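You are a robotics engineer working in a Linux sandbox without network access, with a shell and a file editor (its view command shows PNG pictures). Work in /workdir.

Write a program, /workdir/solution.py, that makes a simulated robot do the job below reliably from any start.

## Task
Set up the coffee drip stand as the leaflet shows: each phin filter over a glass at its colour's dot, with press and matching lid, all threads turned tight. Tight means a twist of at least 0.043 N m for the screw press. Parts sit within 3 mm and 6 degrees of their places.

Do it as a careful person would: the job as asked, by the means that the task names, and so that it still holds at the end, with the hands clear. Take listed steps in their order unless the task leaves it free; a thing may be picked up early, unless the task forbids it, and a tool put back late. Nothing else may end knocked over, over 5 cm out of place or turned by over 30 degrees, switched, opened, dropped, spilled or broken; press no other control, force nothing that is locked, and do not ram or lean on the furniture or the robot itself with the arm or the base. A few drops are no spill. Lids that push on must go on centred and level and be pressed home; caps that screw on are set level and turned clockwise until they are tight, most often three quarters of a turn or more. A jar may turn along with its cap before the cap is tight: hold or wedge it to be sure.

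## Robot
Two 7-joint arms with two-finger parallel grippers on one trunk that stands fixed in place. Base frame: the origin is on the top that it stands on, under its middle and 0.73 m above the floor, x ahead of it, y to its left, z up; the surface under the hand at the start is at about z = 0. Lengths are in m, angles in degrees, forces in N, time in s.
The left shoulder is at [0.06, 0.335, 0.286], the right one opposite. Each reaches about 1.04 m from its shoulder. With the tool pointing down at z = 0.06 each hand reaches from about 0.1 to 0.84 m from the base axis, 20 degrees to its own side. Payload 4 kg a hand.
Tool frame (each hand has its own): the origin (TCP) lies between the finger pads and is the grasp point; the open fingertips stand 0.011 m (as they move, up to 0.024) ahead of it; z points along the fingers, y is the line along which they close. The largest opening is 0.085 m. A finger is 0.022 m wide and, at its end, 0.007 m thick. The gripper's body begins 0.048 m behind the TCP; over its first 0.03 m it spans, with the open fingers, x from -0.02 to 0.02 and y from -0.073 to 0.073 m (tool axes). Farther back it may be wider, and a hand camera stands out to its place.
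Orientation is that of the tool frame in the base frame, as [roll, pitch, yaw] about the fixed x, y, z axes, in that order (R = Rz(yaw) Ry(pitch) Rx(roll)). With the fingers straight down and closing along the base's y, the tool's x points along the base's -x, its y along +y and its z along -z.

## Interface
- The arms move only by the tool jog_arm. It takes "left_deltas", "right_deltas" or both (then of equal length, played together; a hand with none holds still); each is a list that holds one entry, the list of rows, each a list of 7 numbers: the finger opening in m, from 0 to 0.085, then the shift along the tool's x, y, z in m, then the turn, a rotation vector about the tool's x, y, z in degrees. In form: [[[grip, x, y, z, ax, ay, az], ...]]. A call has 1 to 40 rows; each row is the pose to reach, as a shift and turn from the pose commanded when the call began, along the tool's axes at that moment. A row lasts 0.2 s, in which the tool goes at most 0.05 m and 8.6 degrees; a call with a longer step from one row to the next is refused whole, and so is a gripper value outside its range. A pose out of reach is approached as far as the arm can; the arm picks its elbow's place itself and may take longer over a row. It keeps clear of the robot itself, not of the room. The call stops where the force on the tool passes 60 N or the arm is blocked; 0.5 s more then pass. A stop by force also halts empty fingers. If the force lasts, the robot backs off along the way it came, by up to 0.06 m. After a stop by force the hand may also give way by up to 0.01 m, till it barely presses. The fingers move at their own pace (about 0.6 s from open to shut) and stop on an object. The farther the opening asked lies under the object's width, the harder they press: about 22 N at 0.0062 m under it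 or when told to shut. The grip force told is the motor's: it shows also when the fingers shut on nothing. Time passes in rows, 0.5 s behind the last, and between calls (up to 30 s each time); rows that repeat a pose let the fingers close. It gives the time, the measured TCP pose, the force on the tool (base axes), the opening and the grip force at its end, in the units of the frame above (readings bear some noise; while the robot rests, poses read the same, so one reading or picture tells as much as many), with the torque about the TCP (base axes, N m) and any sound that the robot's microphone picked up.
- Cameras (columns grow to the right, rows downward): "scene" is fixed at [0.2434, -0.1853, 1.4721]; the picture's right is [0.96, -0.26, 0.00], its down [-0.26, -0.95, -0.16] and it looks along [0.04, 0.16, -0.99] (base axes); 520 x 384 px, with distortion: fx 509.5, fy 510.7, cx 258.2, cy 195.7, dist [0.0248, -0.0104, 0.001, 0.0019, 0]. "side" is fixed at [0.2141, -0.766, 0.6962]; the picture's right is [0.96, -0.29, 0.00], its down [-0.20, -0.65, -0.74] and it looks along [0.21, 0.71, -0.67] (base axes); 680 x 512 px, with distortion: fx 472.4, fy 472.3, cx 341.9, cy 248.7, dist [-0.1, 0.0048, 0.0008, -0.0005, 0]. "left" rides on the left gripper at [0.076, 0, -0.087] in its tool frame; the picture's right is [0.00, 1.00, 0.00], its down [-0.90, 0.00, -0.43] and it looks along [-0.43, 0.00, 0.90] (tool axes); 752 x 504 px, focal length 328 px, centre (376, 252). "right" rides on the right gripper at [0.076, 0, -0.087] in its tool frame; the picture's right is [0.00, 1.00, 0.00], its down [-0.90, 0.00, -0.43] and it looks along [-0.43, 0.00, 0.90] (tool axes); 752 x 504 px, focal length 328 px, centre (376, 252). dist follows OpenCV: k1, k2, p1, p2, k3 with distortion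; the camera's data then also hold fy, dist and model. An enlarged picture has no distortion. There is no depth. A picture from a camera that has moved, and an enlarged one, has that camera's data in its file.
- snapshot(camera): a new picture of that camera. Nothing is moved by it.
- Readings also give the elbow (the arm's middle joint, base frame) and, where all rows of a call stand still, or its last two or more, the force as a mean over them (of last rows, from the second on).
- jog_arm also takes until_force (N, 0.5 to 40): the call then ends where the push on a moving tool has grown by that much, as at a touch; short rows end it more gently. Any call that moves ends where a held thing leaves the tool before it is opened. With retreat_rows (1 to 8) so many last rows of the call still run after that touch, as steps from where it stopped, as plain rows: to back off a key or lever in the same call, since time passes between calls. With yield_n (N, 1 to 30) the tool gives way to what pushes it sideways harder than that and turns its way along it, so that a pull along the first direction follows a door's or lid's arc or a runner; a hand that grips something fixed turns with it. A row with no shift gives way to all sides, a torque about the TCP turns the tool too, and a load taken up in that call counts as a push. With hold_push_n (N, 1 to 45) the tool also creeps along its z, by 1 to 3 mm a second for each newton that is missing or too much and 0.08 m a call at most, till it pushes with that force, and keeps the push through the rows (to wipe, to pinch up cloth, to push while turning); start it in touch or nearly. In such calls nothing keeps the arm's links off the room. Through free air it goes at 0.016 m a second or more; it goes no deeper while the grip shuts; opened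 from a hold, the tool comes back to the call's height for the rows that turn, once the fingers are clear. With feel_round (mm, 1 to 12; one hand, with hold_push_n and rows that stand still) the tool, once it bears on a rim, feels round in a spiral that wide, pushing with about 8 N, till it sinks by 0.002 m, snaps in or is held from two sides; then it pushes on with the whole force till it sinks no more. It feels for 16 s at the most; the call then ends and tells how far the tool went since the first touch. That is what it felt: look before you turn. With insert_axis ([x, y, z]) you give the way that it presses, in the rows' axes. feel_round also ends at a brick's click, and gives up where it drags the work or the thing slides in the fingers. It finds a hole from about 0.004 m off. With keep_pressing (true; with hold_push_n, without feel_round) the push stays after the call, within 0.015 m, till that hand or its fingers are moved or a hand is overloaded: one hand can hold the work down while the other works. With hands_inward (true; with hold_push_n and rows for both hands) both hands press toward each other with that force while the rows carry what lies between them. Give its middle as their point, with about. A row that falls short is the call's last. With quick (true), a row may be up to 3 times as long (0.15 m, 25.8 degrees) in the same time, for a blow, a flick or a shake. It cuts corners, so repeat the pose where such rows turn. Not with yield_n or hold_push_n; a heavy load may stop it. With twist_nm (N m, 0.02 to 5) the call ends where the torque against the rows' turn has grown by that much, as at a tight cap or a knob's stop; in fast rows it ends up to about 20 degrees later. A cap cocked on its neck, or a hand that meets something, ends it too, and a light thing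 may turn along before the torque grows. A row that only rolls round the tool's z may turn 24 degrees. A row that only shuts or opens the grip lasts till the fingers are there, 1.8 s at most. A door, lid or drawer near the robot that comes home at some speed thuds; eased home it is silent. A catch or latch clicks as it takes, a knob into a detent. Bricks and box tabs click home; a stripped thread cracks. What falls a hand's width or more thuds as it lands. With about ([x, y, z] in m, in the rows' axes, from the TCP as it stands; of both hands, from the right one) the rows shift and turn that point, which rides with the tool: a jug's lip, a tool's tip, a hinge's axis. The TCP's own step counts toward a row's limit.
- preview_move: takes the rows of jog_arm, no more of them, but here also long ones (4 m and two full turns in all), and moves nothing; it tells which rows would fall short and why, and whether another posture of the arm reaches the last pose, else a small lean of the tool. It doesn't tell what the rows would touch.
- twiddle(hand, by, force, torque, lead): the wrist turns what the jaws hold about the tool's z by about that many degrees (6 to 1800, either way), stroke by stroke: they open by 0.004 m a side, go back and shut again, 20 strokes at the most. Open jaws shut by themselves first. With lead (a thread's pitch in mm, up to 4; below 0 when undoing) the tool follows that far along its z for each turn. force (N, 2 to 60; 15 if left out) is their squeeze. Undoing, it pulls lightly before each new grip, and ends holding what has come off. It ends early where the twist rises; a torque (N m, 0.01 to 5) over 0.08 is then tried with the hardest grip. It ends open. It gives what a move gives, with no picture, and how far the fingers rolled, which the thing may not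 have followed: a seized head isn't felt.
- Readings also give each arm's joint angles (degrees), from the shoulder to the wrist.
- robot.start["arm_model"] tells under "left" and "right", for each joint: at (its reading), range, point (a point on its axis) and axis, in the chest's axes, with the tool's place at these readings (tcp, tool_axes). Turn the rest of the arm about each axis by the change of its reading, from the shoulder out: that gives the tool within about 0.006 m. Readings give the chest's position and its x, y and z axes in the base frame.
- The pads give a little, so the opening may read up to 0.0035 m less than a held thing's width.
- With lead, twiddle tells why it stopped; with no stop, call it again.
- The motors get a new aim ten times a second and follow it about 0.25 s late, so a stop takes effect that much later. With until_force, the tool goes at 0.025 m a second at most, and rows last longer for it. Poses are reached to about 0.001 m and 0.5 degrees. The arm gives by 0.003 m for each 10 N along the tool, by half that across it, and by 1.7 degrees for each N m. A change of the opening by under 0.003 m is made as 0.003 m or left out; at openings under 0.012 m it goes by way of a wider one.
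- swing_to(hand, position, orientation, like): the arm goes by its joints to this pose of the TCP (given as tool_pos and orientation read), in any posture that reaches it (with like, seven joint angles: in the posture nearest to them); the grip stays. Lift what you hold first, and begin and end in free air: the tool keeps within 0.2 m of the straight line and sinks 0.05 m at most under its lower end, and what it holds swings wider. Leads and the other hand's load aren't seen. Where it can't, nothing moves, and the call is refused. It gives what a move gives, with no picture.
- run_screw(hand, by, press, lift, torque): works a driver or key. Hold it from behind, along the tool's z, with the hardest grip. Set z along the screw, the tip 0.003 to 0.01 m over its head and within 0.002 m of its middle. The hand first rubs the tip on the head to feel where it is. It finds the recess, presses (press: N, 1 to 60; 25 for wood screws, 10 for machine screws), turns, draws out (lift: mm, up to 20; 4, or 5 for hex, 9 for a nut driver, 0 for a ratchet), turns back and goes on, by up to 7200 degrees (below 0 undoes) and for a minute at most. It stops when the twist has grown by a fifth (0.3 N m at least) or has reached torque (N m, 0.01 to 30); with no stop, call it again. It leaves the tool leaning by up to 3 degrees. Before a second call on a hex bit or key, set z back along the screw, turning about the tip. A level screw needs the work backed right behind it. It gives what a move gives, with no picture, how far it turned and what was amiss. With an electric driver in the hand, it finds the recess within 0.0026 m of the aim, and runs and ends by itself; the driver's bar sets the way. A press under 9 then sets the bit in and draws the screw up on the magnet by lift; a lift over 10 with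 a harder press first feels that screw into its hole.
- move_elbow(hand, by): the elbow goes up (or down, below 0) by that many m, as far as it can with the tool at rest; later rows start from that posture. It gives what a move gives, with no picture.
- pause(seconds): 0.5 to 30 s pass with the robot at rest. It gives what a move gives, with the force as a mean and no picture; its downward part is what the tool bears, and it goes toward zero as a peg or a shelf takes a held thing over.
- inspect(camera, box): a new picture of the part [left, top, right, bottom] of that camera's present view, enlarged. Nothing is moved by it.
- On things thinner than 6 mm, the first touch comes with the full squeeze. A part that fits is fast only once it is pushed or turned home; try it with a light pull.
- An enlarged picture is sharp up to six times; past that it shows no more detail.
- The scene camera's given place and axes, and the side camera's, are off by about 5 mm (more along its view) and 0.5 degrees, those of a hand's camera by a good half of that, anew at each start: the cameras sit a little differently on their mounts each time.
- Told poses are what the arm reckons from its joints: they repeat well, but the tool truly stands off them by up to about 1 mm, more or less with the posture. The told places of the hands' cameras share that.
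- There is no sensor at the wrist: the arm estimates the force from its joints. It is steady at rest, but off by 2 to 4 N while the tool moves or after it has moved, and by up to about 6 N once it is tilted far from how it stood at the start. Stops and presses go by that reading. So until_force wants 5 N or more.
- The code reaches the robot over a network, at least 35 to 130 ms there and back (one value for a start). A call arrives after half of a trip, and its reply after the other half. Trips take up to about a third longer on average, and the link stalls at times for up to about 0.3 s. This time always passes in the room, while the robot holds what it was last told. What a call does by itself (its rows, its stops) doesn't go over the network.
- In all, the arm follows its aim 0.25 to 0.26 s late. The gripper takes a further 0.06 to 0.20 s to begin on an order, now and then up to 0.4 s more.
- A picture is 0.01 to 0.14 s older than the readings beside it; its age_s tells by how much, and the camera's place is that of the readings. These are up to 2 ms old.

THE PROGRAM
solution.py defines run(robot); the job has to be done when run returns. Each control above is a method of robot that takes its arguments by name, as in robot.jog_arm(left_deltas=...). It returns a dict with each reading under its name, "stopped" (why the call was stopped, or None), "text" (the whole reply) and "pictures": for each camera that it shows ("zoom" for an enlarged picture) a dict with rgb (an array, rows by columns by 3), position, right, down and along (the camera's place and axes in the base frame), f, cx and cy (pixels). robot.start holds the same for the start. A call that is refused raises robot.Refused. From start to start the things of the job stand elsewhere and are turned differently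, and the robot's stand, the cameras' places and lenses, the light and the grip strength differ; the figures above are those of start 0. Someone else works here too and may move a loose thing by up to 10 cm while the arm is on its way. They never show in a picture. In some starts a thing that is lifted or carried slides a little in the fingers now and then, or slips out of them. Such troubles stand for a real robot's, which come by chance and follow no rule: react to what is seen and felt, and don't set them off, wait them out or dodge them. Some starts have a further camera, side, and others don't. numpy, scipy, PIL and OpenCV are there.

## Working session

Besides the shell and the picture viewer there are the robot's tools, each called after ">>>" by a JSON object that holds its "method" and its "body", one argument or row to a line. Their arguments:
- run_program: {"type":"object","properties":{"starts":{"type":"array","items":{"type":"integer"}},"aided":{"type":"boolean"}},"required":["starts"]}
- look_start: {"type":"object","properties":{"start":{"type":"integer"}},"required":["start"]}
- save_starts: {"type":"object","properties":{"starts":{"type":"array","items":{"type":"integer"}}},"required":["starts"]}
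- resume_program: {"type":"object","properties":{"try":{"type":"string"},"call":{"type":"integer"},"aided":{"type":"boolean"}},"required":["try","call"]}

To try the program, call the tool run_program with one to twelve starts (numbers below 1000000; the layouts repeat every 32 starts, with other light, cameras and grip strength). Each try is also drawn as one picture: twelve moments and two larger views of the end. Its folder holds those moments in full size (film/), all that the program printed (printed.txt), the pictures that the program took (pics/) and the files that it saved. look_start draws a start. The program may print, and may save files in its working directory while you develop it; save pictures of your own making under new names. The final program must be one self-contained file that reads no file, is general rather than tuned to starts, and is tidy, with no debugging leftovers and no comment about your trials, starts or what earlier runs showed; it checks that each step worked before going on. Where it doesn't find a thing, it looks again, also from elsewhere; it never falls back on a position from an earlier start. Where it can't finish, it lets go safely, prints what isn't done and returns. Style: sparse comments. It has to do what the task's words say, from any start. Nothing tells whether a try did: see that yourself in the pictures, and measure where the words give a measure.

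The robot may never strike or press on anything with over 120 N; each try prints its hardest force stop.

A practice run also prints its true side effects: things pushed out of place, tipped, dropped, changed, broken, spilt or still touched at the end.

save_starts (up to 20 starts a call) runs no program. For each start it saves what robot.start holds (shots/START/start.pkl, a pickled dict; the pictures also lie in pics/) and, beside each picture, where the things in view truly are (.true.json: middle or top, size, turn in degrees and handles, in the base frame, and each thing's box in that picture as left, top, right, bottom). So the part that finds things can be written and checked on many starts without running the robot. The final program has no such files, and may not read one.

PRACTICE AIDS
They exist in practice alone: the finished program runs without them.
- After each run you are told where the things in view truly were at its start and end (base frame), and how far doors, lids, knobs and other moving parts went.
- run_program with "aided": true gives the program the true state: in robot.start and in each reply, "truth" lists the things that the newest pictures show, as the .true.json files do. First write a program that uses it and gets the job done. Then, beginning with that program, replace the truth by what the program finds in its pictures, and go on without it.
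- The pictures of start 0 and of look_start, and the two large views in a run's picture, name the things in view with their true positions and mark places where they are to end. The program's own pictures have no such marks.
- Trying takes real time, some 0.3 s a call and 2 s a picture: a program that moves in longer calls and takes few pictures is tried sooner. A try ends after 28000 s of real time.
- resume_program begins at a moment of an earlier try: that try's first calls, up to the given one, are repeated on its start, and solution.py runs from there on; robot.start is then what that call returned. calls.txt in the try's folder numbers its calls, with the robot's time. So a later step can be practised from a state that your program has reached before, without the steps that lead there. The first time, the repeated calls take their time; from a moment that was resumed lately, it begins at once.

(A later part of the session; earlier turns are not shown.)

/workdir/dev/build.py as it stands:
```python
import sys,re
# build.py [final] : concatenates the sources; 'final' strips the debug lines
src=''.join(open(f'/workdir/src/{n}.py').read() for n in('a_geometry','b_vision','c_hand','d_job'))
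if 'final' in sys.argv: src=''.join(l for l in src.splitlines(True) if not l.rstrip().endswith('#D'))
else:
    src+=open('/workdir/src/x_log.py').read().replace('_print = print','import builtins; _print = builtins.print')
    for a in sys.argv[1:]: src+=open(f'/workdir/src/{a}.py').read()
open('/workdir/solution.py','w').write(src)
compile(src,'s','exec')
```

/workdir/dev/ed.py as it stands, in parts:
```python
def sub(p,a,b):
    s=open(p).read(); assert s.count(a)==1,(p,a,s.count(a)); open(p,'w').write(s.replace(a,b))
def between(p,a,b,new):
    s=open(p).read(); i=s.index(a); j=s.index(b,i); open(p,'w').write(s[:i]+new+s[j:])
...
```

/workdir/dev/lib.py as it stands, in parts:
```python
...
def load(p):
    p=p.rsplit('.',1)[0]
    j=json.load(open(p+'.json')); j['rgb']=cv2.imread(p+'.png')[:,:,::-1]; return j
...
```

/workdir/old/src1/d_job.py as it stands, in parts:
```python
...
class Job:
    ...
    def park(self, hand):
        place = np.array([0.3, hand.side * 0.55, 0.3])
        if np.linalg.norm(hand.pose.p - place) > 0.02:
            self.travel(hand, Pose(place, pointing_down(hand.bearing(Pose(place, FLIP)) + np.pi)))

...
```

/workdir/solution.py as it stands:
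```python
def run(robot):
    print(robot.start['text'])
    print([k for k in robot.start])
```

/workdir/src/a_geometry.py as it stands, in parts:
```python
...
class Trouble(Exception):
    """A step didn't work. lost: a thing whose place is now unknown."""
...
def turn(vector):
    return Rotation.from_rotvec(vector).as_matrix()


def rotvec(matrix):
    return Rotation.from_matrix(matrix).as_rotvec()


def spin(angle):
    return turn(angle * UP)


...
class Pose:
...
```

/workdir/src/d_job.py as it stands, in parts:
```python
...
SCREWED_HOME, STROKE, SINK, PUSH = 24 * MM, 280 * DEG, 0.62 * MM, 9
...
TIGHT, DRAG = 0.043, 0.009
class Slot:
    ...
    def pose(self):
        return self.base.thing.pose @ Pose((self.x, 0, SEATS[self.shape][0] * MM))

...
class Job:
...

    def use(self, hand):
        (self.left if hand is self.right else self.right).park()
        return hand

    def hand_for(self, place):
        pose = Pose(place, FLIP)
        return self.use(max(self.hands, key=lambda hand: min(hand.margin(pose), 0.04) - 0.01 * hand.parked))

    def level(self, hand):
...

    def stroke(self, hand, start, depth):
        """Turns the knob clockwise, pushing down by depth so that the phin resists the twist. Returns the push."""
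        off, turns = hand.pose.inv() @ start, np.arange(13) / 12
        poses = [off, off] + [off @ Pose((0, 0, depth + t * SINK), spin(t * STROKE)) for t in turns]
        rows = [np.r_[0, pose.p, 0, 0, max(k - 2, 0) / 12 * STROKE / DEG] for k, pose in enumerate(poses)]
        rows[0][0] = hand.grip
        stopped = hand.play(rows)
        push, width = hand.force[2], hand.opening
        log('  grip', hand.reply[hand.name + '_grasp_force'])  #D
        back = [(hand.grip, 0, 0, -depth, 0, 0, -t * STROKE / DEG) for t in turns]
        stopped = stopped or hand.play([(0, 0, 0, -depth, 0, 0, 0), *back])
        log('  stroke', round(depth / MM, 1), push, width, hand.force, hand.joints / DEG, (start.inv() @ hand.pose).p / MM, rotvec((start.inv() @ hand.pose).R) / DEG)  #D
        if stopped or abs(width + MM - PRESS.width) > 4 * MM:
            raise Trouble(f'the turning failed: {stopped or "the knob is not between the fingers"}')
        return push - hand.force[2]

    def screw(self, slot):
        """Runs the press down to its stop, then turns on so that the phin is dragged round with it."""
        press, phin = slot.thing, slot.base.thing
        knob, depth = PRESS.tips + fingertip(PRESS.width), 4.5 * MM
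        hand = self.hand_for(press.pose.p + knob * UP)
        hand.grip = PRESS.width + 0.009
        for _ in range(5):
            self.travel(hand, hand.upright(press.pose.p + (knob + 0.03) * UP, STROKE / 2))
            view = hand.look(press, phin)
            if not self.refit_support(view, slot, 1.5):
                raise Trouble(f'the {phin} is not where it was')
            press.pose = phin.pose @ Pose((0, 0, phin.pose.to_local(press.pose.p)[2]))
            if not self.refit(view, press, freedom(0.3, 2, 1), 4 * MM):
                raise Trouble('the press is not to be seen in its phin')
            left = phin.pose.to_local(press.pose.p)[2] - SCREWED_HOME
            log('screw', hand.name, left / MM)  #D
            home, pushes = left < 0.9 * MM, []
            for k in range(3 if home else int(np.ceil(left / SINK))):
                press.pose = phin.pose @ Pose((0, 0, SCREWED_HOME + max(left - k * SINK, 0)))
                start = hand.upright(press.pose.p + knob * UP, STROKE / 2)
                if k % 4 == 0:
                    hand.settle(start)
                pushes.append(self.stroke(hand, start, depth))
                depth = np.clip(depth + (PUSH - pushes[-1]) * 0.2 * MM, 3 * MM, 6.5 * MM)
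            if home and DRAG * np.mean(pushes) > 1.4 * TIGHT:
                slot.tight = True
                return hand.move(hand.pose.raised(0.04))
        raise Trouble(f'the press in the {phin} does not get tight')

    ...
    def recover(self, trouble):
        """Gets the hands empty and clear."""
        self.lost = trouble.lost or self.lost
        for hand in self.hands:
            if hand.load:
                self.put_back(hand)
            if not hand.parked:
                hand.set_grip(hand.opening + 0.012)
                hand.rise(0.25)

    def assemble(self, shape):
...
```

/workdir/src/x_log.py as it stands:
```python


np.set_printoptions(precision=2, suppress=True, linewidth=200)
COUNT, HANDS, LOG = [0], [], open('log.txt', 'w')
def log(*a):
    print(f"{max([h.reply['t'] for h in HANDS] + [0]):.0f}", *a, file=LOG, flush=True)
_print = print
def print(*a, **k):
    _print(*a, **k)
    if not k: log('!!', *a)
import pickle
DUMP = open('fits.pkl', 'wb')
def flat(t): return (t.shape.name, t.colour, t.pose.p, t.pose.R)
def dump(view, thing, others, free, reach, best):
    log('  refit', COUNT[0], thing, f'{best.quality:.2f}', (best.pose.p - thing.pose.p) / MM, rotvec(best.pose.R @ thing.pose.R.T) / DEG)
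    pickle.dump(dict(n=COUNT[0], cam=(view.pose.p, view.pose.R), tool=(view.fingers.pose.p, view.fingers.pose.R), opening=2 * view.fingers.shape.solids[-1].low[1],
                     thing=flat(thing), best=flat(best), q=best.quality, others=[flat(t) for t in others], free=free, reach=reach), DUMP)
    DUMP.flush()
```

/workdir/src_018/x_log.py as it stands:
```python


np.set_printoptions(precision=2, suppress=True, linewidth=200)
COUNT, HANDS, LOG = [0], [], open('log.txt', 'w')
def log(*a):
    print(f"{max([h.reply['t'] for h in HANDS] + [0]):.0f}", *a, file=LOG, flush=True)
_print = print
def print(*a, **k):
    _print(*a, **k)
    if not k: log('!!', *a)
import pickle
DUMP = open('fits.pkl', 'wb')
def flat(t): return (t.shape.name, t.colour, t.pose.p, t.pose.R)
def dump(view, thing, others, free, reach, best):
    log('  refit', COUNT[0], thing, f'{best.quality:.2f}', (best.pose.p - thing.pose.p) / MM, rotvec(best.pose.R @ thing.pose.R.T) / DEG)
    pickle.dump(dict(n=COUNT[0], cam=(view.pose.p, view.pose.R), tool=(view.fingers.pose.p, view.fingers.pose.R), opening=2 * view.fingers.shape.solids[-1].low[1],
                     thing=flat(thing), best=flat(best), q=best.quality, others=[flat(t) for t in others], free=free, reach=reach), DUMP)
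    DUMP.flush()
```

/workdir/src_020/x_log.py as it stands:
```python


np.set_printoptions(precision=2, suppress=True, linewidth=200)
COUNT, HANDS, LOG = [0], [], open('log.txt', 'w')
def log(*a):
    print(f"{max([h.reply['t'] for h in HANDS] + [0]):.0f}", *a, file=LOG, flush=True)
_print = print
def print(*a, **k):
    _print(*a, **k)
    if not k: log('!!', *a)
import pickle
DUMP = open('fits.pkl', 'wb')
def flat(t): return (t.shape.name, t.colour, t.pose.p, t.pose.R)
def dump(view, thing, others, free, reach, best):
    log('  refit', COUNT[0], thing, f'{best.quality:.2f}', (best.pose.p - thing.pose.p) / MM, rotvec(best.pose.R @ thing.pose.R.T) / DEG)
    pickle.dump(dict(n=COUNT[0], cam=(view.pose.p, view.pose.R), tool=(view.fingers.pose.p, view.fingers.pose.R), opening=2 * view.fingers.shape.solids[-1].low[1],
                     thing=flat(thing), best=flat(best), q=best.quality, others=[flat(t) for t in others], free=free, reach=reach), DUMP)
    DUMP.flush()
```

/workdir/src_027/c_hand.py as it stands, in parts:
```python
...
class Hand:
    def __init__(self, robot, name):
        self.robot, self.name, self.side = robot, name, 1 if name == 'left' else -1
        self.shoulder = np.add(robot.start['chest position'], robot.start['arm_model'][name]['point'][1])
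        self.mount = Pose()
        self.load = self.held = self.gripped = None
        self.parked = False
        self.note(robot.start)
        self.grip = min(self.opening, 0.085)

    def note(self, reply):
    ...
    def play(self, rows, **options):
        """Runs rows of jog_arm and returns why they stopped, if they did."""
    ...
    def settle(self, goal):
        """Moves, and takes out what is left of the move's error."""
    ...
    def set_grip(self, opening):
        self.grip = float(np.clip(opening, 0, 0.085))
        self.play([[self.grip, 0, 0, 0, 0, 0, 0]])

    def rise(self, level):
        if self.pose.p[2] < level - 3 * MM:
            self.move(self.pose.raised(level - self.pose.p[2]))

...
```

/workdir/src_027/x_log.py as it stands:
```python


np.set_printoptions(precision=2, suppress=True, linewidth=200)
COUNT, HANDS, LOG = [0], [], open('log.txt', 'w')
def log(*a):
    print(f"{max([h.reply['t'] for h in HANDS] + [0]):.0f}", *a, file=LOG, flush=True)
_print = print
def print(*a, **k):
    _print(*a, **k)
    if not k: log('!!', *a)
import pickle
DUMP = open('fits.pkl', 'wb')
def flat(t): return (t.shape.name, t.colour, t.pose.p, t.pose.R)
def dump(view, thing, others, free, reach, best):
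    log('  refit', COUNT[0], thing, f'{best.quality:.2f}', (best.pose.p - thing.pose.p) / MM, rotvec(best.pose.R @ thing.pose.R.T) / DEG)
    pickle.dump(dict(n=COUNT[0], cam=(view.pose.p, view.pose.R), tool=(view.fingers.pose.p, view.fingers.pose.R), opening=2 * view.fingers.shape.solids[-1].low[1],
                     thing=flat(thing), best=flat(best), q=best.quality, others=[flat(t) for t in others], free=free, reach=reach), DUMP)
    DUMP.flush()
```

```bash
cd /workdir; cat > src/z_exp5.py <<'E'

def run(robot):
    job = Job(robot)
    HANDS[:] = job.hands
    hand = min(job.hands, key=lambda h: h.pose.p[2])
    _print(robot.start['text'])
    hand.grip = PRESS.width + 0.009
    start = hand.pose
    for depth in (6.5, 6.5, 6.5, 6.5, 4.5, 4.5, 8.5, 8.5, 10.5, 6.5):
        depth *= MM
        off, turns = hand.pose.inv() @ start, np.arange(13) / 12
        poses = [off, off] + [off @ Pose((0, 0, depth + t * SINK), spin(t * STROKE)) for t in turns]
        rows = [np.r_[0, pose.p, 0, 0, max(k - 2, 0) / 12 * STROKE / DEG] for k, pose in enumerate(poses)]
        rows[0][0] = hand.grip
        f0 = hand.force[2]
        stopped = hand.play(rows)
        f1, z1, g = hand.force.copy(), (start.inv() @ hand.pose).p / MM, hand.reply[hand.name + '_grasp_force']
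        hand.note(robot.pause(seconds=1))
        f2 = hand.force.copy()
        back = [(hand.grip, 0, 0, -depth, 0, 0, -t * STROKE / DEG) for t in turns]
        hand.play([(0, 0, 0, -depth, 0, 0, 0), *back])
        f3 = hand.force[2]
        hand.note(robot.pause(seconds=1))
        _print(depth / MM, 'before', f0, 'push', f1, f2, 'at', z1, 'grip', g, 'after', f3, hand.force[2], (start.inv() @ hand.pose).p / MM, hand.joints / DEG)
E
python3 dev/build.py z_exp5; grep -h "  shut\|  down\|stroke" runs/027_*/log.txt runs/029_*/log.txt | python3 -c "
import sys,re,numpy as np
J=[]
for l in sys.stdin:
    for m in re.findall(r'\[([^\]]*)\]',l):
        v=m.split()
        if len(v)==7: J.append(list(map(float,v)))
J=np.array(J); print(len(J)); print(np.percentile(np.abs(J),[50,90,99,100],axis=0)); print(J.min(0))"; grep -n "" runs/028_start26/calls.txt | grep -n inspect | awk -F: '{print $3}' | awk '{printf "%s@%s ",$1,$2}' | cut -c300-
```

```text
719
[[ 25.3    43.1    70.1    98.4    41.2    73.2    76.6  ]
 [ 75.34   57.5   102.12  134.9    56.5    85.8   108.32 ]
 [112.882  59.782 176.5   141.464  58.582  88.7   159.728]
 [166.9    61.5   176.5   142.7    60.6    98.8   160.6  ]]
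[-166.9  -49.4 -176.5   62.7  -60.6   14.1  -86.6]
8 261@394.7 285@480.4 300@527.5 306@532.5 312@540.8 320@552.2 322@556.8 346@643.2 358@678.4 370@713.5 382@748.6 396@786.0 408@820.9 420@856.2 432@890.6 444@925.6 458@961.9 470@996.7 479@1029.4 491@1064.6 503@1099.8 517@1137.0 529@1171.8 541@1206.6 553@1241.3 565@1276.8 579@1313.5 591@1347.8 603@1382.4 615@1417.2 627@1451.9 641@1489.0 651@1522.1 663@1556.6 675@1591.9 687@1626.5 700@1668.2 705@1672.4 711@1681.0 719@1692.2 721@1697.0 747@1786.1 762@1830.8 768@1835.7 774@1845.1 781@1853.0 783@1857.5 786@1860.0 792@1869.0 800@1877.5 802@1881.5 808@1886.5 814@1894.8 822@1903.2 824@1905.3 826@1907.0 
```

>>> {"method": "resume_program", "body": {
  "try": "028_start26",
  "call": 412
}}

```text
start 26: the program ran to its end; ended at 956 s after 40 calls; force stops 0; side effects: none; picture: runs/031_start26/film.png
truly, at the start (base frame, m): drip stand middle [0.236, 0.089, 0.059], turned 3.0 degrees; filter shelf middle [0.359, -0.382, 0.021], turned 3.0 degrees; drip glass middle [0.249, -0.21, 0.042], turned -87.0 degrees; gold phin middle [0.34, 0.29, 0.037], turned -89.0 degrees; gold phin lid middle [0.445, 0.422, 0.025], turned -89.0 degrees; drip glass middle [0.349, -0.204, 0.042], turned -87.0 degrees; red phin middle [0.48, 0.256, 0.037], turned 59.0 degrees; red phin lid middle [0.231, 0.419, 0.025], turned -89.0 degrees; drip glass middle [0.449, -0.198, 0.042], turned -87.0 degrees; blue phin middle [0.233, 0.289, 0.037], turned -89.0 degrees; blue phin lid middle [0.338, 0.42, 0.025], turned -89.0 degrees; screw press middle [0.254, -0.297, 0.032], turned -87.0 degrees; screw press middle [0.354, -0.291, 0.032], turned -87.0 degrees; screw press middle [0.454, -0.285, 0.032], turned -87.0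 degrees; table chilli sauce bottle flip cap middle [0.43, 0.699, 0.177], turned to -0.0 degrees (shut 0.0, open 150.0); phin tray middle [0.339, 0.375, 0.007], turned -89.0 degrees
truly, at the end (base frame, m): drip stand middle [0.236, 0.09, 0.059], turned 3.0 degrees; filter shelf middle [0.236, 0.09, 0.104], turned 3.0 degrees; drip glass middle [0.316, 0.093, 0.049], turned -98.0 degrees; gold phin middle [0.155, 0.087, 0.131], turned 3.0 degrees; gold phin lid middle [0.445, 0.422, 0.025], turned -89.0 degrees; drip glass middle [0.156, 0.085, 0.049], turned -70.0 degrees; red phin middle [0.236, 0.091, 0.131], turned 11.0 degrees; red phin lid middle [0.231, 0.419, 0.025], turned -89.0 degrees; drip glass middle [0.236, 0.09, 0.049], turned -57.0 degrees; blue phin middle [0.315, 0.095, 0.131], turned -125.0 degrees; blue phin lid middle [0.338, 0.42, 0.025], turned -89.0 degrees; screw press middle [0.254, -0.297, 0.032], turned -87.0 degrees; screw press middle [0.236, 0.091, 0.15], turned -56.0 degrees; screw press middle [0.155, 0.087, 0.15], turned 139.0 degrees; table chilli sauce bottle flip cap middle [0.43, 0.699, 0.177], turned to -0.0 degrees (shut 0.0, open 150.0); table chilli sauce bottle middle [0.43, 0.7, 0.091], turned 20.0 degrees
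truly, parts that move: table chilli sauce bottle flip cap turns from 0 (shut) to 150 (open) degrees: -0 at the start, -0 to -0 on the way, -0 at the end
t: 824.0
left_tool_pos: [0.3, 0.5001, 0.3199]
left_orientation: [179.9, 0.0, 34.8]
left_force: [-0.3, -1.6, 1.0]
left_torque: [0.23, -0.16, 0.09]
left_gripper_width: 0.0276
left_grasp_force: 0.2
left_joint angles: [-37.6, -1.4, -1.8, 105.6, -0.2, 75.8, 1.0]
left_elbow: [0.049, 0.3281, 0.7059]
right_tool_pos: [0.2356, 0.091, 0.1896]
right_orientation: [-179.9, -0.1, -152.1]
right_force: [-1.1, 0.6, 0.6]
right_torque: [-0.11, -0.18, 0.19]
right_gripper_width: 0.0268
right_grasp_force: 0.0
right_joint angles: [25.9, 57.2, -86.5, 93.2, 57.2, 85.4, 91.2]
right_elbow: [0.38, -0.1871, 0.5189]
right joints allow a turn about the tool's z of: [350.0, -90.0]
chest position: [0.0, 0.0, 0.2858]
chest axes: [[1.0, 0.0, 0.0], [0.0, 1.0, 0.0], [0.0, 0.0, 1.0]]
6.5 before 0.6 push [0.3 0.4 5.2] [0.3 0.7 5.4] at [-0.28 -0.13  5.9 ] grip 21.1 after 0.3 -0.2 [-0.27  0.09  1.1 ] [ 25.6  57.3 -86.7  93.6  57.6  85.   91.1]
6.5 before -0.2 push [-0.6  0.7  6.1] [-0.9  0.4  6.1] at [-0.3  -0.72  3.8 ] grip 20.9 after 0.0 0.3 [ 0.47 -0.88  0.7 ] [ 25.7  57.1 -86.8  93.9  57.7  85.1  91.1]
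6.5 before 0.3 push [ 0.  -1.   3.5] [ 0.  -1.   3.5] at [-0.02  0.46  5.9 ] grip 21.0 after -1.3 0.7 [0.07 0.72 0.6 ] [ 25.9  56.9 -86.3  93.6  57.5  84.8  91.2]
6.5 before 0.7 push [-1.3  0.1  6. ] [-1.3  0.1  6.2] at [-0.28  0.09  3.8 ] grip 20.5 after -1.7 -0.8 [-0.   0.   0.4] [ 25.9  55.7 -84.7  93.4  56.   83.6  92.6]
4.5 before -0.8 push [-1.6 -0.3  5. ] [-1.6 -0.5  4.9] at [-0.77  0.17  2.3 ] grip 20.5 after 0.2 0.2 [ 0.14 -0.26  0.3 ] [ 25.8  55.5 -84.6  93.8  56.   83.3  92.3]
4.5 before 0.2 push [-1.3  0.2  6.4] [-1.3  0.3  6.6] at [-0.29  0.54  2.9 ] grip 20.5 after -0.2 0.1 [-0.14  0.27  1.2 ] [ 26.   55.6 -84.3  93.3  55.7  83.5  92.5]
8.5 before 0.1 push [-1.  -1.8  6.3] [-0.9 -1.9  6.3] at [-0.32 -0.04  5.9 ] grip 21.0 after -1.1 -0.6 [ 0.68 -0.21  0.3 ] [ 25.9  54.  -82.8  93.9  54.6  81.7  93.4]
8.5 before -0.6 push [-1.3 -0.5  5. ] [-1.4 -0.5  5.1] at [-0.82  0.04  6.6 ] grip 20.7 after -0.2 -0.7 [-0.65 -0.91  0.8 ] [ 25.7  57.5 -86.9  93.4  57.7  85.5  91.2]
10.5 before -0.7 push [-2.   0.   6.6] [-1.9  0.1  6.6] at [0.25 0.38 7.6 ] grip 21.0 after 1.5 2.0 [-0.02  0.9   0.6 ] [ 25.9  55.9 -84.8  93.3  56.   83.6  92.4]
6.5 before 2.0 push [-1.3  0.5  4.5] [-1.3  0.6  5.1] at [0.12 0.19 5.7 ] grip 21.1 after 0.0 0.2 [ 0.63 -0.12  0.3 ] [ 25.6  55.5 -84.6  93.7  55.8  83.1  92.6]
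```

```bash
cd /workdir; cat > src/z_exp5.py <<'E'

def run(robot):
    job = Job(robot)
    HANDS[:] = job.hands
    hand = min(job.hands, key=lambda h: h.pose.p[2])
    hand.grip = PRESS.width + 0.009
    start = hand.pose
    def truth():
        r = robot.snapshot(camera=hand.name)
        return [(t['name'][-5:], np.round(np.array(t['centre']) * 1000, 1).tolist(), t['yaw']) for t in r['truth']
                if ('press' in t['name'] or t['name'].endswith('phin')) and np.hypot(*(t['centre'][:2] - start.p[:2])) < 0.02]
    _print(robot.snapshot(camera=hand.name)['truth'][0])
    _print(truth())
    hand.set_grip(0)
    for k in range(12):
        hand.play([(0, 0, 0, 1.5 * MM, 0, 0, 0)])
        _print('axial', (start.inv() @ hand.pose).p / MM, hand.force, hand.opening, hand.reply[hand.name + '_grasp_force'])
        if hand.force[2] > 20 or (start.inv() @ hand.pose).p[2] > 9 * MM: break
    hand.note(robot.pause(seconds=3))
    _print('after pause', (start.inv() @ hand.pose).p / MM, hand.force, truth())
    hand.set_grip(PRESS.width + 0.009)
    hand.settle(start)
    for depth in (6.5, 6.5, 6.5, 3, 3):
        depth *= MM
        off, turns = hand.pose.inv() @ start, np.arange(13) / 12
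        poses = [off, off] + [off @ Pose((0, 0, depth + t * SINK), spin(t * STROKE)) for t in turns]
        rows = [np.r_[0, pose.p, 0, 0, max(k - 2, 0) / 12 * STROKE / DEG] for k, pose in enumerate(poses)]
        rows[0][0] = hand.grip
        f0 = hand.force[2]
        stopped = hand.play(rows)
        f1, z1, g = hand.force.copy(), (start.inv() @ hand.pose).p / MM, hand.reply[hand.name + '_grasp_force']
        back = [(hand.grip, 0, 0, -depth, 0, 0, -t * STROKE / DEG) for t in turns]
        hand.play([(0, 0, 0, -depth, 0, 0, 0), *back])
        _print(depth / MM, 'push', f1, 'at', z1, 'grip', g, 'after', hand.force[2], truth())
    depth = 6.5 * MM
    hand.settle(start)
    hand.set_grip(0)
    hand.play([(0, 0, 0, depth, 0, 0, 0)])
    _print('pushed', (start.inv() @ hand.pose).p / MM, hand.force, truth())
    for k in range(10):
        hand.play([(0, 0, 0, 0.3 * MM, 0, 0, 20)])
        _print('turn', (start.inv() @ hand.pose).p / MM, hand.force, hand.reply[hand.name + '_torque'], truth())
E
python3 dev/build.py z_exp5; cat src/z_exp4.py
```

```text
np.set_printoptions(precision=2, suppress=True, linewidth=200)
def park(job,h):
    if h.pose.p[2]<0.31: h.move(h.pose.raised(0.32-h.pose.p[2]))
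    place=Pose((0.3,h.side*0.5,0.32),FLIP); b=h.bearing(place)/DEG
    r=h.note(h.robot.swing_to(hand=h.name,position=place.p.tolist(),orientation=[180,0,b],like=[-h.side*b,0,0,110,0,70,0]))
    print(h.name,r['t'],r['stopped'],h.joints/DEG,h.pose.p)
def shot(h,x,y,z,yaw):
    h.move(Pose((x,y,z),pointing_down(yaw*DEG))); h.look(); print(h.name,x,y,z,yaw,h.joints/DEG)
def run(robot):
    job=Job(robot); R,L=job.hands
    print(R.joints/DEG,R.pose.p,L.joints/DEG,L.pose.p)
    park(job,L); park(job,R)
    shot(R,0.38,-0.38,0.31,180)
    shot(R,0.38,-0.22,0.31,180)
    shot(R,0.33,-0.26,0.31,270)
    shot(R,0.33,0.02,0.31,180)
    shot(R,0.3,0.12,0.31,270)
    park(job,R)
    shot(L,0.4,0.44,0.31,180)
    shot(L,0.4,0.3,0.31,180)
    shot(L,0.35,0.33,0.31,90)
```

>>> {"method": "resume_program", "body": {
  "try": "028_start26",
  "call": 412,
  "aided": true
}}

```text
start 26: the program ran to its end; ended at 907 s after 63 calls; force stops 0; side effects: ph press1 is still touched; picture: runs/032_start26/film.png
truly, at the start (base frame, m): drip stand middle [0.236, 0.089, 0.059], turned 3.0 degrees; filter shelf middle [0.359, -0.382, 0.021], turned 3.0 degrees; drip glass middle [0.249, -0.21, 0.042], turned -87.0 degrees; gold phin middle [0.34, 0.29, 0.037], turned -89.0 degrees; gold phin lid middle [0.445, 0.422, 0.025], turned -89.0 degrees; drip glass middle [0.349, -0.204, 0.042], turned -87.0 degrees; red phin middle [0.48, 0.256, 0.037], turned 59.0 degrees; red phin lid middle [0.231, 0.419, 0.025], turned -89.0 degrees; drip glass middle [0.449, -0.198, 0.042], turned -87.0 degrees; blue phin middle [0.233, 0.289, 0.037], turned -89.0 degrees; blue phin lid middle [0.338, 0.42, 0.025], turned -89.0 degrees; screw press middle [0.254, -0.297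, 0.032], turned -87.0 degrees; screw press middle [0.354, -0.291, 0.032], turned -87.0 degrees; screw press middle [0.454, -0.285, 0.032], turned -87.0 degrees; table chilli sauce bottle flip cap middle [0.43, 0.699, 0.177], turned to -0.0 degrees (shut 0.0, open 150.0); phin tray middle [0.339, 0.375, 0.007], turned -89.0 degrees
truly, at the end (base frame, m): drip stand middle [0.236, 0.09, 0.059], turned 3.0 degrees; filter shelf middle [0.236, 0.09, 0.104], turned 3.0 degrees; drip glass middle [0.316, 0.093, 0.049], turned -98.0 degrees; gold phin middle [0.156, 0.087, 0.131], turned 3.0 degrees; gold phin lid middle [0.445, 0.422, 0.025], turned -89.0 degrees; drip glass middle [0.156, 0.085, 0.049], turned -70.0 degrees; red phin middle [0.236, 0.091, 0.131], turned 10.0 degrees; red phin lid middle [0.231, 0.419, 0.025], turned -89.0 degrees; drip glass middle [0.236, 0.09, 0.049], turned -57.0 degrees; blue phin middle [0.316, 0.095, 0.131], turned -125.0 degrees; blue phin lid middle [0.338, 0.42, 0.025], turned -89.0 degrees; screw press middle [0.254, -0.297, 0.032], turned -87.0 degrees; screw press middle [0.236, 0.091, 0.15], turned -58.0 degrees; screw press middle [0.156, 0.087, 0.15], turned 139.0 degrees; table chilli sauce bottle flip cap middle [0.43, 0.699, 0.177], turned to -0.0 degrees (shut 0.0, open 150.0); table chilli sauce bottle middle [0.43, 0.7, 0.091], turned 20.0 degrees
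truly, parts that move: table chilli sauce bottle flip cap turns from 0 (shut) to 150 (open) degrees: -0 at the start, -0 to -0 on the way, -0 at the end
-0.6 -0.3 13.7] 0.0177 21.1
axial [-0.51 -0.13  9.9 ] [ 0.1 -1.1 15.5] 0.0172 21.3
after pause [-0.55 -0.04 10.  ] [ 0.2 -0.7 15.3] [(' phin', [235.0, 91.0, 131.0], 78.0), ('press', [235.0, 91.0, 150.0], 11.0)]
6.5 push [-0.7  0.5  5.4] at [-0.4  -0.32  4.2 ] grip 21.2 after 0.5 [(' phin', [236.0, 90.0, 131.0], 173.0), ('press', [236.0, 90.0, 150.0], 106.0)]
6.5 push [-1.6 -0.7  2. ] at [-0.68 -0.01  4.6 ] grip 21.3 after -0.5 [(' phin', [236.0, 91.0, 131.0], -80.0), ('press', [236.0, 91.0, 150.0], -147.0)]
6.5 push [-1.1 -1.2  5.8] at [0.16 0.55 3.9 ] grip 20.7 after 1.3 [(' phin', [235.0, 91.0, 131.0], 14.0), ('press', [235.0, 91.0, 150.0], -54.0)]
3.0 push [-1.8  0.   3.8] at [-1.31  0.33  1.2 ] grip 20.9 after 0.2 [(' phin', [236.0, 90.0, 131.0], 102.0), ('press', [236.0, 90.0, 150.0], 35.0)]
3.0 push [-0.5 -0.2  3.9] at [-0.96  0.74  1.2 ] grip 20.9 after -0.2 [(' phin', [237.0, 91.0, 131.0], -167.0), ('press', [237.0, 91.0, 150.0], 125.0)]
pushed [-0.27 -0.14  0.2 ] [ 0.9  0.5 12.8] [(' phin', [236.0, 91.0, 131.0], -167.0), ('press', [236.0, 91.0, 150.0], 125.0)]
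turn [0.48 0.37 2.8 ] [-1.   0.9  6.7] [-0.12, 0.0, 0.18] [(' phin', [236.0, 91.0, 131.0], -176.0), ('press', [236.0, 91.0, 150.0], 116.0)]
turn [0.29 0.73 3.3 ] [-0.9 -0.1  6.7] [-0.04, 0.09, 0.2] [(' phin', [236.0, 91.0, 131.0], 166.0), ('press', [236.0, 91.0, 150.0], 98.0)]
turn [-0.03  0.9   3.  ] [-1.8  0.3  9.4] [-0.32, -0.04, 0.12] [(' phin', [236.0, 91.0, 131.0], 146.0), ('press', [236.0, 91.0, 150.0], 79.0)]
turn [-0.34  0.85  3.2 ] [-0.5  2.   8. ] [-0.39, -0.15, 0.15] [(' phin', [236.0, 91.0, 131.0], 127.0), ('press', [236.0, 91.0, 150.0], 60.0)]
turn [-0.78  0.39  3.6 ] [-0.9  2.   7.2] [-0.31, -0.18, 0.18] [(' phin', [236.0, 91.0, 131.0], 108.0), ('press', [236.0, 91.0, 150.0], 40.0)]
turn [-1.26  0.25  3.6 ] [-0.3  0.5  7.5] [-0.22, -0.15, 0.22] [(' phin', [236.0, 91.0, 131.0], 88.0), ('press', [236.0, 91.0, 150.0], 21.0)]
turn [-0.99  0.16  3.7 ] [-0.4  0.5  8.3] [-0.28, -0.13, 0.15] [(' phin', [236.0, 91.0, 131.0], 68.0), ('press', [236.0, 91.0, 150.0], 1.0)]
turn [-1.09  0.34  3.8 ] [0.4 0.2 8.4] [-0.07, -0.16, 0.27] [(' phin', [236.0, 91.0, 131.0], 49.0), ('press', [236.0, 91.0, 150.0], -19.0)]
turn [-1.21 -0.07  3.8 ] [-0.4 -0.6  8.4] [-0.1, -0.14, 0.2] [(' phin', [236.0, 91.0, 131.0], 29.0), ('press', [236.0, 91.0, 150.0], -38.0)]
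turn [-0.54 -0.27  3.9 ] [-0.5  0.6 10.4] [-0.17, -0.21, 0.17] [(' phin', [236.0, 91.0, 131.0], 10.0), ('press', [236.0, 91.0, 150.0], -58.0)]
```

```bash
cd /workdir; head -c 2500 runs/032_start26/printed.txt; echo; grep -h "stroke" runs/029_start26/log.txt | cut -c1-50 | tr '\n' ';'; grep -h "  grip" runs/029_start26/log.txt | head -3
```

```text
{'name': 'drip stand', 'centre': [0.236, 0.09, 0.059], 'size': [0.28, 0.104, 0.118], 'yaw': 3.0, 'tilt': 0, 'foot_top_z': [0.0, 0.118]}
[(' phin', [235.0, 90.0, 131.0], 78.0), ('press', [235.0, 90.0, 150.0], 11.0)]
axial [ 0.17  0.32 -0.  ] [0.1 0.3 4.1] 0.0177 20.6
axial [ 0.17  0.32 -0.  ] [ 0.  -0.1  6.2] 0.0177 20.8
axial [ 0.12  0.41 -0.  ] [ 0.  -0.9 10.2] 0.0177 21.0
axial [0.03 0.58 0.1 ] [ 0.1 -1.4 12. ] 0.0177 20.4
axial [-0.01  0.45  1.3 ] [ 0.3 -1.4 14.2] 0.0177 21.5
axial [ 0.18 -0.12  3.2 ] [-0.4 -0.6 14.3] 0.0177 20.4
axial [-0.01  0.23  4.3 ] [ 1.  -1.4 14.7] 0.0177 21.0
axial [-0.1   0.19  5.2 ] [ 0.6 -1.5 14.7] 0.0177 20.6
axial [-0.2   0.37  6.9 ] [-0.9 -0.4 14.1] 0.0177 20.8
axial [-0.42  0.14  8.  ] [-0.6 -0.3 13.7] 0.0177 21.1
axial [-0.51 -0.13  9.9 ] [ 0.1 -1.1 15.5] 0.0172 21.3
after pause [-0.55 -0.04 10.  ] [ 0.2 -0.7 15.3] [(' phin', [235.0, 91.0, 131.0], 78.0), ('press', [235.0, 91.0, 150.0], 11.0)]
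6.5 push [-0.7  0.5  5.4] at [-0.4  -0.32  4.2 ] grip 21.2 after 0.5 [(' phin', [236.0, 90.0, 131.0], 173.0), ('press', [236.0, 90.0, 150.0], 106.0)]
6.5 push [-1.6 -0.7  2. ] at [-0.68 -0.01  4.6 ] grip 21.3 after -0.5 [(' phin', [236.0, 91.0, 131.0], -80.0), ('press', [236.0, 91.0, 150.0], -147.0)]
6.5 push [-1.1 -1.2  5.8] at [0.16 0.55 3.9 ] grip 20.7 after 1.3 [(' phin', [235.0, 91.0, 131.0], 14.0), ('press', [235.0, 91.0, 150.0], -54.0)]
3.0 push [-1.8  0.   3.8] at [-1.31  0.33  1.2 ] grip 20.9 after 0.2 [(' phin', [236.0, 90.0, 131.0], 102.0), ('press', [236.0, 90.0, 150.0], 35.0)]
3.0 push [-0.5 -0.2  3.9] at [-0.96  0.74  1.2 ] grip 20.9 after -0.2 [(' phin', [237.0, 91.0, 131.0], -167.0), ('press', [237.0, 91.0, 150.0], 125.0)]
pushed [-0.27 -0.14  0.2 ] [ 0.9  0.5 12.8] [(' phin', [236.0, 91.0, 131.0], -167.0), ('press', [236.0, 91.0, 150.0], 125.0)]
turn [0.48 0.37 2.8 ] [-1.   0.9  6.7] [-0.12, 0.0, 0.18] [(' phin', [236.0, 91.0, 131.0], -176.0), ('press', [236.0, 91.0, 150.0], 116.0)]
turn [0.29 0.73 3.3 ] [-0.9 -0.1  6.7] [-0.04, 0.09, 0.2] [(' phin', [236.0, 91.0, 131.0], 166.0), ('press', [236.0, 91.0, 150.0], 98.0)]
turn [-0.03  0.9   3.  ] [-1.8  0.3  9.4] [-0.32, -0.04, 0.12] [(' phin', [236.0, 91.0, 131.0], 146.0), ('press', [236.0, 91.0, 150.0], 79.0)]
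turn [-0.34  0.85  3.2 ] [-0.5  2.   8. ] [-0.39, -0.15, 0.15] [(' phin', [236.0, 91.0, 131.0], 127.0), ('press', [236.0, 91.0, 150.0], 60.0)]
turn [-0.78  0.39  3.6 ] [-0.9  2.   7.2] [-0.31, -0.18, 0.18] [(' phin', [236.0, 91.0, 131.0], 108.0), ('press', [236.
413   stroke 4.5 8.2 0.0172 [ 0.  -0.8  0.4] [-49.;424   stroke 4.7 3.9 0.0172 [ 0.3 -0.8 -0.6] [-49.;435   stroke 5.6 5.1 0.0172 [ 0.6 -0.6 -0.2] [-50.;446   stroke 6.4 4.5 0.0172 [ 0.  -0.3 -1.1] [-49.;460   stroke 6.5 5.5 0.0172 [-0.5 -1.5 -0.2] [-50.;472   stroke 6.5 7.0 0.0172 [-0.6 -1.1 -0.9] [-50.;483   stroke 6.5 4.7 0.0172 [ 0.5 -2.   0.3] [-50.;494   stroke 6.5 8.6 0.0172 [ 0.6 -1.1  0. ] [-50.;508   stroke 6.5 4.4 0.0177 [ 0.3 -0.4 -0.1] [-50.;519   stroke 6.5 2.9 0.0177 [ 0.5 -0.6 -0.3] [-50.;530   stroke 6.5 9.1 0.0177 [-0.1 -1.4  0.2] [-50.;546   stroke 6.5 9.0 0.0177 [-0.6  0.  -1. ] [-50.;557   stroke 6.3 5.6 0.0172 [-0.8 -0.4 -0.4] [-50.;568   stroke 6.5 5.2 0.0177 [-0.8 -1.2 -0.3] [-50.;622   stroke 4.5 7.2 0.0177 [ 0.6  0.  -0.1] [ 25.;632   stroke 4.8 6.8 0.0172 [ 0.8  1.4 -0.9] [ 25.;642   stroke 5.1 6.6 0.0177 [ 0.4  1.8 -0.3] [ 25.;653   stroke 5.5 4.8 0.0177 [-1.9  1.   0. ] [ 25.;666   stroke 6.4 5.5 0.0172 [ 0.4  0.9 -0.4] [ 25.;676   stroke 6.5 5.7 0.0172 [ 1.2  1.7 -0.2] [ 25.;686   stroke 6.5 5.9 0.0172 [-0.2  0.5 -0.1] [ 25.;697   stroke 6.5 5.9 0.0172 [0.1 0.8 0.9] [ 25.6  ;711   stroke 6.5 5.7 0.0177 [-0.1  1.4 -0.2] [ 25.;722   stroke 6.5 9.4 0.0177 [-0.7  0.5 -1.1] [ 25.;732   stroke 6.2 5.8 0.0179 [-0.2  0.1  0.2] [ 25.;784   stroke 4.5 7.4 0.0179 [0.7 1.4 0.8] [-105.4 ;796   stroke 5.0 8.0 0.0172 [-0.5  1.1 -1.3] [-104;808   stroke 4.9 6.7 0.0177 [-0.8  0.7  0.4] [-105;819   stroke 5.5 7.1 0.0179 [-0.1  1.1 -0.2] [-105;834   stroke 5.8 8.8 0.0177 [0.2 0.5 1.1] [-103.5 ;845   stroke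 6.1 9.7 0.0177 [-0.5  1.  -1.5] [-105;857   stroke 5.6 9.6 0.0179 [-0.8  1.8 -0.1] [-105;869   stroke 5.5 8.8 0.0179 [-0.1  1.9  0.2] [-103;885   stroke 5.6 9.1 0.0179 [-1.4  2.4  0.5] [-105;897   stroke 5.6 8.6 0.0177 [-1.   1.6  0. ] [-103;908   stroke 5.7 9.1 0.0177 [-1.4  0.7 -0.9] [-103;407   grip 21.2
418   grip 20.1
429   grip 21.3
```

```bash
cd /workdir; cat > src/z_exp5.py <<'E'

def run(robot):
    job = Job(robot)
    HANDS[:] = job.hands
    hand = min(job.hands, key=lambda h: h.pose.p[2])
    hand.grip = PRESS.width + 0.009
    start = hand.pose
    def truth():
        r = robot.snapshot(camera=hand.name)
        return [t['yaw'] for t in r['truth']
                if ('press' in t['name'] or t['name'].endswith('phin')) and np.hypot(*(t['centre'][:2] - start.p[:2])) < 0.02]
    for angle, depth, sink in ((280, 6.5, 0.62), (60, 6.5, 0.62), (100, 4, 3), (60, 4, 3), (60, 4, 4.5), (40, 4, 3)):
        out, zs, y0 = [], [], truth()
        hand.settle(start)
        for _ in range(6):
            off, turns = hand.pose.inv() @ start, np.arange(13) / 12
            poses = [off, off] + [off @ Pose((0, 0, (depth + t * sink) * MM), spin(t * angle * DEG)) for t in turns]
            rows = [np.r_[0, pose.p, 0, 0, max(k - 2, 0) / 12 * angle] for k, pose in enumerate(poses)]
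            rows[0][0] = hand.grip
            hand.play(rows)
            f1 = hand.force[2]; zs.append((start.inv() @ hand.pose).p[2] / MM)
            d = (depth + sink - 0.62) * MM
            hand.play([(0, 0, 0, -d, 0, 0, 0), *[(hand.grip, 0, 0, -d, 0, 0, -t * angle) for t in turns]])
            out.append(f1 - hand.force[2])
        y1 = truth()
        _print(angle, depth, sink, np.array(out), round(np.mean(out), 1), 'z', np.array(zs), 'lag', (y1[0] - y0[0] + 6 * angle + 180) % 360 - 180, y1[1] - y1[0])
E
python3 dev/build.py z_exp5; for f in runs/02[2-9]_*/log.txt; do grep "  grip" $f | awk -v f=$f '{s+=$3;n++} END{if(n) printf "%s %.1f; ", substr(f,6,12), s/n}'; done
```

```text
027_start64/ 23.7; 027_start65/ 29.8; 027_start67/ 38.8; 027_start69/ 41.7; 027_start71/ 42.8; 027_start73/ 41.8; 027_start75/ 24.8; 027_start77/ 28.8; 027_start78/ 25.8; 027_start80/ 24.8; 029_start22/ 22.8; 029_start26/ 20.8; 
```

>>> {"method": "resume_program", "body": {
  "try": "028_start26",
  "call": 412,
  "aided": true
}}

```text
start 26: the program ran to its end; ended at 1127 s after 103 calls; force stops 0; side effects: none; picture: runs/033_start26/film.png
truly, at the start (base frame, m): drip stand middle [0.236, 0.089, 0.059], turned 3.0 degrees; filter shelf middle [0.359, -0.382, 0.021], turned 3.0 degrees; drip glass middle [0.249, -0.21, 0.042], turned -87.0 degrees; gold phin middle [0.34, 0.29, 0.037], turned -89.0 degrees; gold phin lid middle [0.445, 0.422, 0.025], turned -89.0 degrees; drip glass middle [0.349, -0.204, 0.042], turned -87.0 degrees; red phin middle [0.48, 0.256, 0.037], turned 59.0 degrees; red phin lid middle [0.231, 0.419, 0.025], turned -89.0 degrees; drip glass middle [0.449, -0.198, 0.042], turned -87.0 degrees; blue phin middle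 [0.233, 0.289, 0.037], turned -89.0 degrees; blue phin lid middle [0.338, 0.42, 0.025], turned -89.0 degrees; screw press middle [0.254, -0.297, 0.032], turned -87.0 degrees; screw press middle [0.354, -0.291, 0.032], turned -87.0 degrees; screw press middle [0.454, -0.285, 0.032], turned -87.0 degrees; table chilli sauce bottle flip cap middle [0.43, 0.699, 0.177], turned to -0.0 degrees (shut 0.0, open 150.0); phin tray middle [0.339, 0.375, 0.007], turned -89.0 degrees
truly, at the end (base frame, m): drip stand middle [0.236, 0.09, 0.059], turned 3.0 degrees; filter shelf middle [0.235, 0.09, 0.104], turned 3.0 degrees; drip glass middle [0.316, 0.093, 0.049], turned -98.0 degrees; gold phin middle [0.155, 0.087, 0.131], turned 3.0 degrees; gold phin lid middle [0.445, 0.422, 0.025], turned -89.0 degrees; drip glass middle [0.156, 0.085, 0.049], turned -71.0 degrees; red phin middle [0.235, 0.09, 0.131], turned -71.0 degrees; red phin lid middle [0.231, 0.419, 0.025], turned -89.0 degrees; drip glass middle [0.236, 0.09, 0.049], turned -57.0 degrees; blue phin middle [0.315, 0.095, 0.131], turned -124.0 degrees; blue phin lid middle [0.338, 0.42, 0.025], turned -89.0 degrees; screw press middle [0.254, -0.297, 0.032], turned -87.0 degrees; screw press middle [0.235, 0.09, 0.15], turned -139.0 degrees; screw press middle [0.155, 0.087, 0.15], turned 138.0 degrees; table chilli sauce bottle flip cap middle [0.43, 0.699, 0.177], turned to -0.0 degrees (shut 0.0, open 150.0); table chilli sauce bottle middle [0.43, 0.7, 0.091], turned 20.0 degrees
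truly, parts that move: table chilli sauce bottle flip cap turns from 0 (shut) to 150 (open) degrees: -0 at the start, -0 to -0 on the way, -0 at the end
280 6.5 0.62 [3.  7.7 6.4 2.7 5.9 8. ] 5.6 z [6.4 4.1 3.9 5.3 3.5 3.8] lag 118.0 -67.0
60 6.5 0.62 [6.2 7.  9.2 6.7 5.4 6.6] 6.8 z [3.9 4.3 3.2 3.3 4.  4.3] lag 156.0 -67.0
100 4 3 [ 6.2  6.5  8.5  6.7  8.3 11. ] 7.9 z [3.6 4.2 2.  3.4 3.9 2.6] lag 175.0 -67.0
60 4 3 [8.  7.6 8.7 8.  6.8 8.8] 8.0 z [3.6 3.4 3.5 2.6 3.8 3. ] lag 156.0 293.0
60 4 4.5 [5.8 7.3 7.8 7.2 6.2 8.9] 7.2 z [4.1 3.5 4.  4.4 4.9 4.2] lag -151.0 -67.0
40 4 3 [ 6.9  9.3  7.1  7.5  8.3 11.8] 8.5 z [2.7 2.  2.9 2.8 2.5 2.2] lag 117.0 -68.0
```

```bash
cd /workdir; python3 - <<'E'
import pickle,glob
s=pickle.load(open(sorted(glob.glob('shots/*/start.pkl'))[0],'rb'))
print(s['arm_model']['right']['range'])
import sys
sys.path.insert(0,'dev')
from ed import *
sub(D,'''    def use(self, hand):
        (self.left if hand is self.right else self.right).park()
        return hand
''','''    def use(self, hand):
        """Clears the other hand away, and unwinds this one's shoulder if it has crept round."""
        (self.left if hand is self.right else self.right).park()
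        if abs(hand.joints[0]) > 110 * DEG or abs(hand.joints[2]) > 130 * DEG:
            log('unwind', hand.name, hand.joints / DEG)  #D
            hand.park()
        return hand
''')
sub(D,'''                hand.set_grip(hand.opening + 0.012)
                hand.rise(0.25)
''','''                hand.set_grip(hand.opening + 0.012)
                hand.park()
''')
between(D,'    def stroke(self','    def screw(self','''    def stroke(self, hand, start, depth, angle=STROKE, ease=0.0):
        """Turns the knob clockwise, pushing down by depth so that the phin resists the twist. Returns the push.

        ease: the share of the depth that is only added during the turn.
        """
        off, turns = hand.pose.inv() @ start, np.arange(13) / 12
        poses = [off, off] + [off @ Pose((0, 0, depth * (1 - ease + t * ease) + t * SINK)) for t in turns]
        rows = [np.r_[0, pose.p, 0, 0, max(k - 2, 0) / 12 * angle / DEG] for k, pose in enumerate(poses)]
        rows[0][0] = hand.grip
        stopped = hand.play(rows)
        push, width = hand.force[2], hand.opening
        log('  grip', hand.reply[hand.name + '_grasp_force'])  #D
        back = [(hand.grip, 0, 0, -depth, 0, 0, -t * angle / DEG) for t in turns]
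        stopped = stopped or hand.play([(0, 0, 0, -depth, 0, 0, 0), *back])
        log('  short' if ease else '  stroke', round(depth / MM, 1), round(push - hand.force[2], 1), width, hand.force, hand.joints / DEG, (start.inv() @ hand.pose).p / MM, rotvec((start.inv() @ hand.pose).R) / DEG)  #D
        if stopped or abs(width + MM - PRESS.width) > 4 * MM:
            raise Trouble(f'the turning failed: {stopped or "the knob is not between the fingers"}')
        return push - hand.force[2]

    def twist(self, hand, start, depth):
        """The twist that a seated press gets in short strokes, in which even a weak grip keeps up the push."""
        return DRAG * np.mean([self.stroke(hand, start, depth, 60 * DEG, 0.4) for _ in range(4)])

''')
sub(D,"            home, pushes = left < 0.9 * MM, []\n","            home = left < 0.9 * MM\n")
sub(D,'''                pushes.append(self.stroke(hand, start, depth))
                depth = np.clip(depth + (PUSH - pushes[-1]) * 0.2 * MM, 3 * MM, 6.5 * MM)
            if home and DRAG * np.mean(pushes) > 1.4 * TIGHT:
''','''                push = self.stroke(hand, start, depth)
                depth = np.clip(depth + (PUSH - push) * 0.2 * MM, 3 * MM, 6.5 * MM)
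            if home and self.twist(hand, start, depth) > 1.3 * TIGHT:
''')
E
sed -n '/def stroke/,/def put_back/p' src/d_job.py; cat dev/ed.py
```

```text
[[-175.0, 175.0], [-126.0, 126.0], [-175.0, 175.0], [2.0, 145.0], [-175.0, 175.0], [-117.0, 117.0], [-175.0, 175.0]]
    def stroke(self, hand, start, depth, angle=STROKE, ease=0.0):
        """Turns the knob clockwise, pushing down by depth so that the phin resists the twist. Returns the push.

        ease: the share of the depth that is only added during the turn.
        """
        off, turns = hand.pose.inv() @ start, np.arange(13) / 12
        poses = [off, off] + [off @ Pose((0, 0, depth * (1 - ease + t * ease) + t * SINK)) for t in turns]
        rows = [np.r_[0, pose.p, 0, 0, max(k - 2, 0) / 12 * angle / DEG] for k, pose in enumerate(poses)]
        rows[0][0] = hand.grip
        stopped = hand.play(rows)
        push, width = hand.force[2], hand.opening
        log('  grip', hand.reply[hand.name + '_grasp_force'])  #D
        back = [(hand.grip, 0, 0, -depth, 0, 0, -t * angle / DEG) for t in turns]
        stopped = stopped or hand.play([(0, 0, 0, -depth, 0, 0, 0), *back])
        log('  short' if ease else '  stroke', round(depth / MM, 1), round(push - hand.force[2], 1), width, hand.force, hand.joints / DEG, (start.inv() @ hand.pose).p / MM, rotvec((start.inv() @ hand.pose).R) / DEG)  #D
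        if stopped or abs(width + MM - PRESS.width) > 4 * MM:
            raise Trouble(f'the turning failed: {stopped or "the knob is not between the fingers"}')
        return push - hand.force[2]

    def twist(self, hand, start, depth):
        """The twist that a seated press gets in short strokes, in which even a weak grip keeps up the push."""
        return DRAG * np.mean([self.stroke(hand, start, depth, 60 * DEG, 0.4) for _ in range(4)])

    def screw(self, slot):
        """Runs the press down to its stop, then turns on so that the phin is dragged round with it."""
        press, phin = slot.thing, slot.base.thing
        knob, depth = PRESS.tips + fingertip(PRESS.width), 4.5 * MM
        hand = self.hand_for(press.pose.p + knob * UP)
        hand.grip = PRESS.width + 0.009
        for _ in range(5):
            self.travel(hand, hand.upright(press.pose.p + (knob + 0.03) * UP, STROKE / 2))
            view = hand.look(press, phin)
            if not self.refit_support(view, slot, 1.5):
                raise Trouble(f'the {phin} is not where it was')
            press.pose = phin.pose @ Pose((0, 0, phin.pose.to_local(press.pose.p)[2]))
            if not self.refit(view, press, freedom(0.3, 2, 1), 4 * MM):
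                raise Trouble('the press is not to be seen in its phin')
            left = phin.pose.to_local(press.pose.p)[2] - SCREWED_HOME
            log('screw', hand.name, left / MM)  #D
            home = left < 0.9 * MM
            for k in range(3 if home else int(np.ceil(left / SINK))):
                press.pose = phin.pose @ Pose((0, 0, SCREWED_HOME + max(left - k * SINK, 0)))
                start = hand.upright(press.pose.p + knob * UP, STROKE / 2)
                if k % 4 == 0:
                    hand.settle(start)
                push = self.stroke(hand, start, depth)
                depth = np.clip(depth + (PUSH - push) * 0.2 * MM, 3 * MM, 6.5 * MM)
            if home and self.twist(hand, start, depth) > 1.3 * TIGHT:
                slot.tight = True
                return hand.move(hand.pose.raised(0.04))
        raise Trouble(f'the press in the {phin} does not get tight')

    def put_back(self, hand):
def sub(p,a,b):
    s=open(p).read(); assert s.count(a)==1,(p,a,s.count(a)); open(p,'w').write(s.replace(a,b))
def between(p,a,b,new):
    s=open(p).read(); i=s.index(a); j=s.index(b,i); open(p,'w').write(s[:i]+new+s[j:])
A,B,C,D=('/workdir/src/'+n+'.py' for n in('a_geometry','b_vision','c_hand','d_job'))
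```

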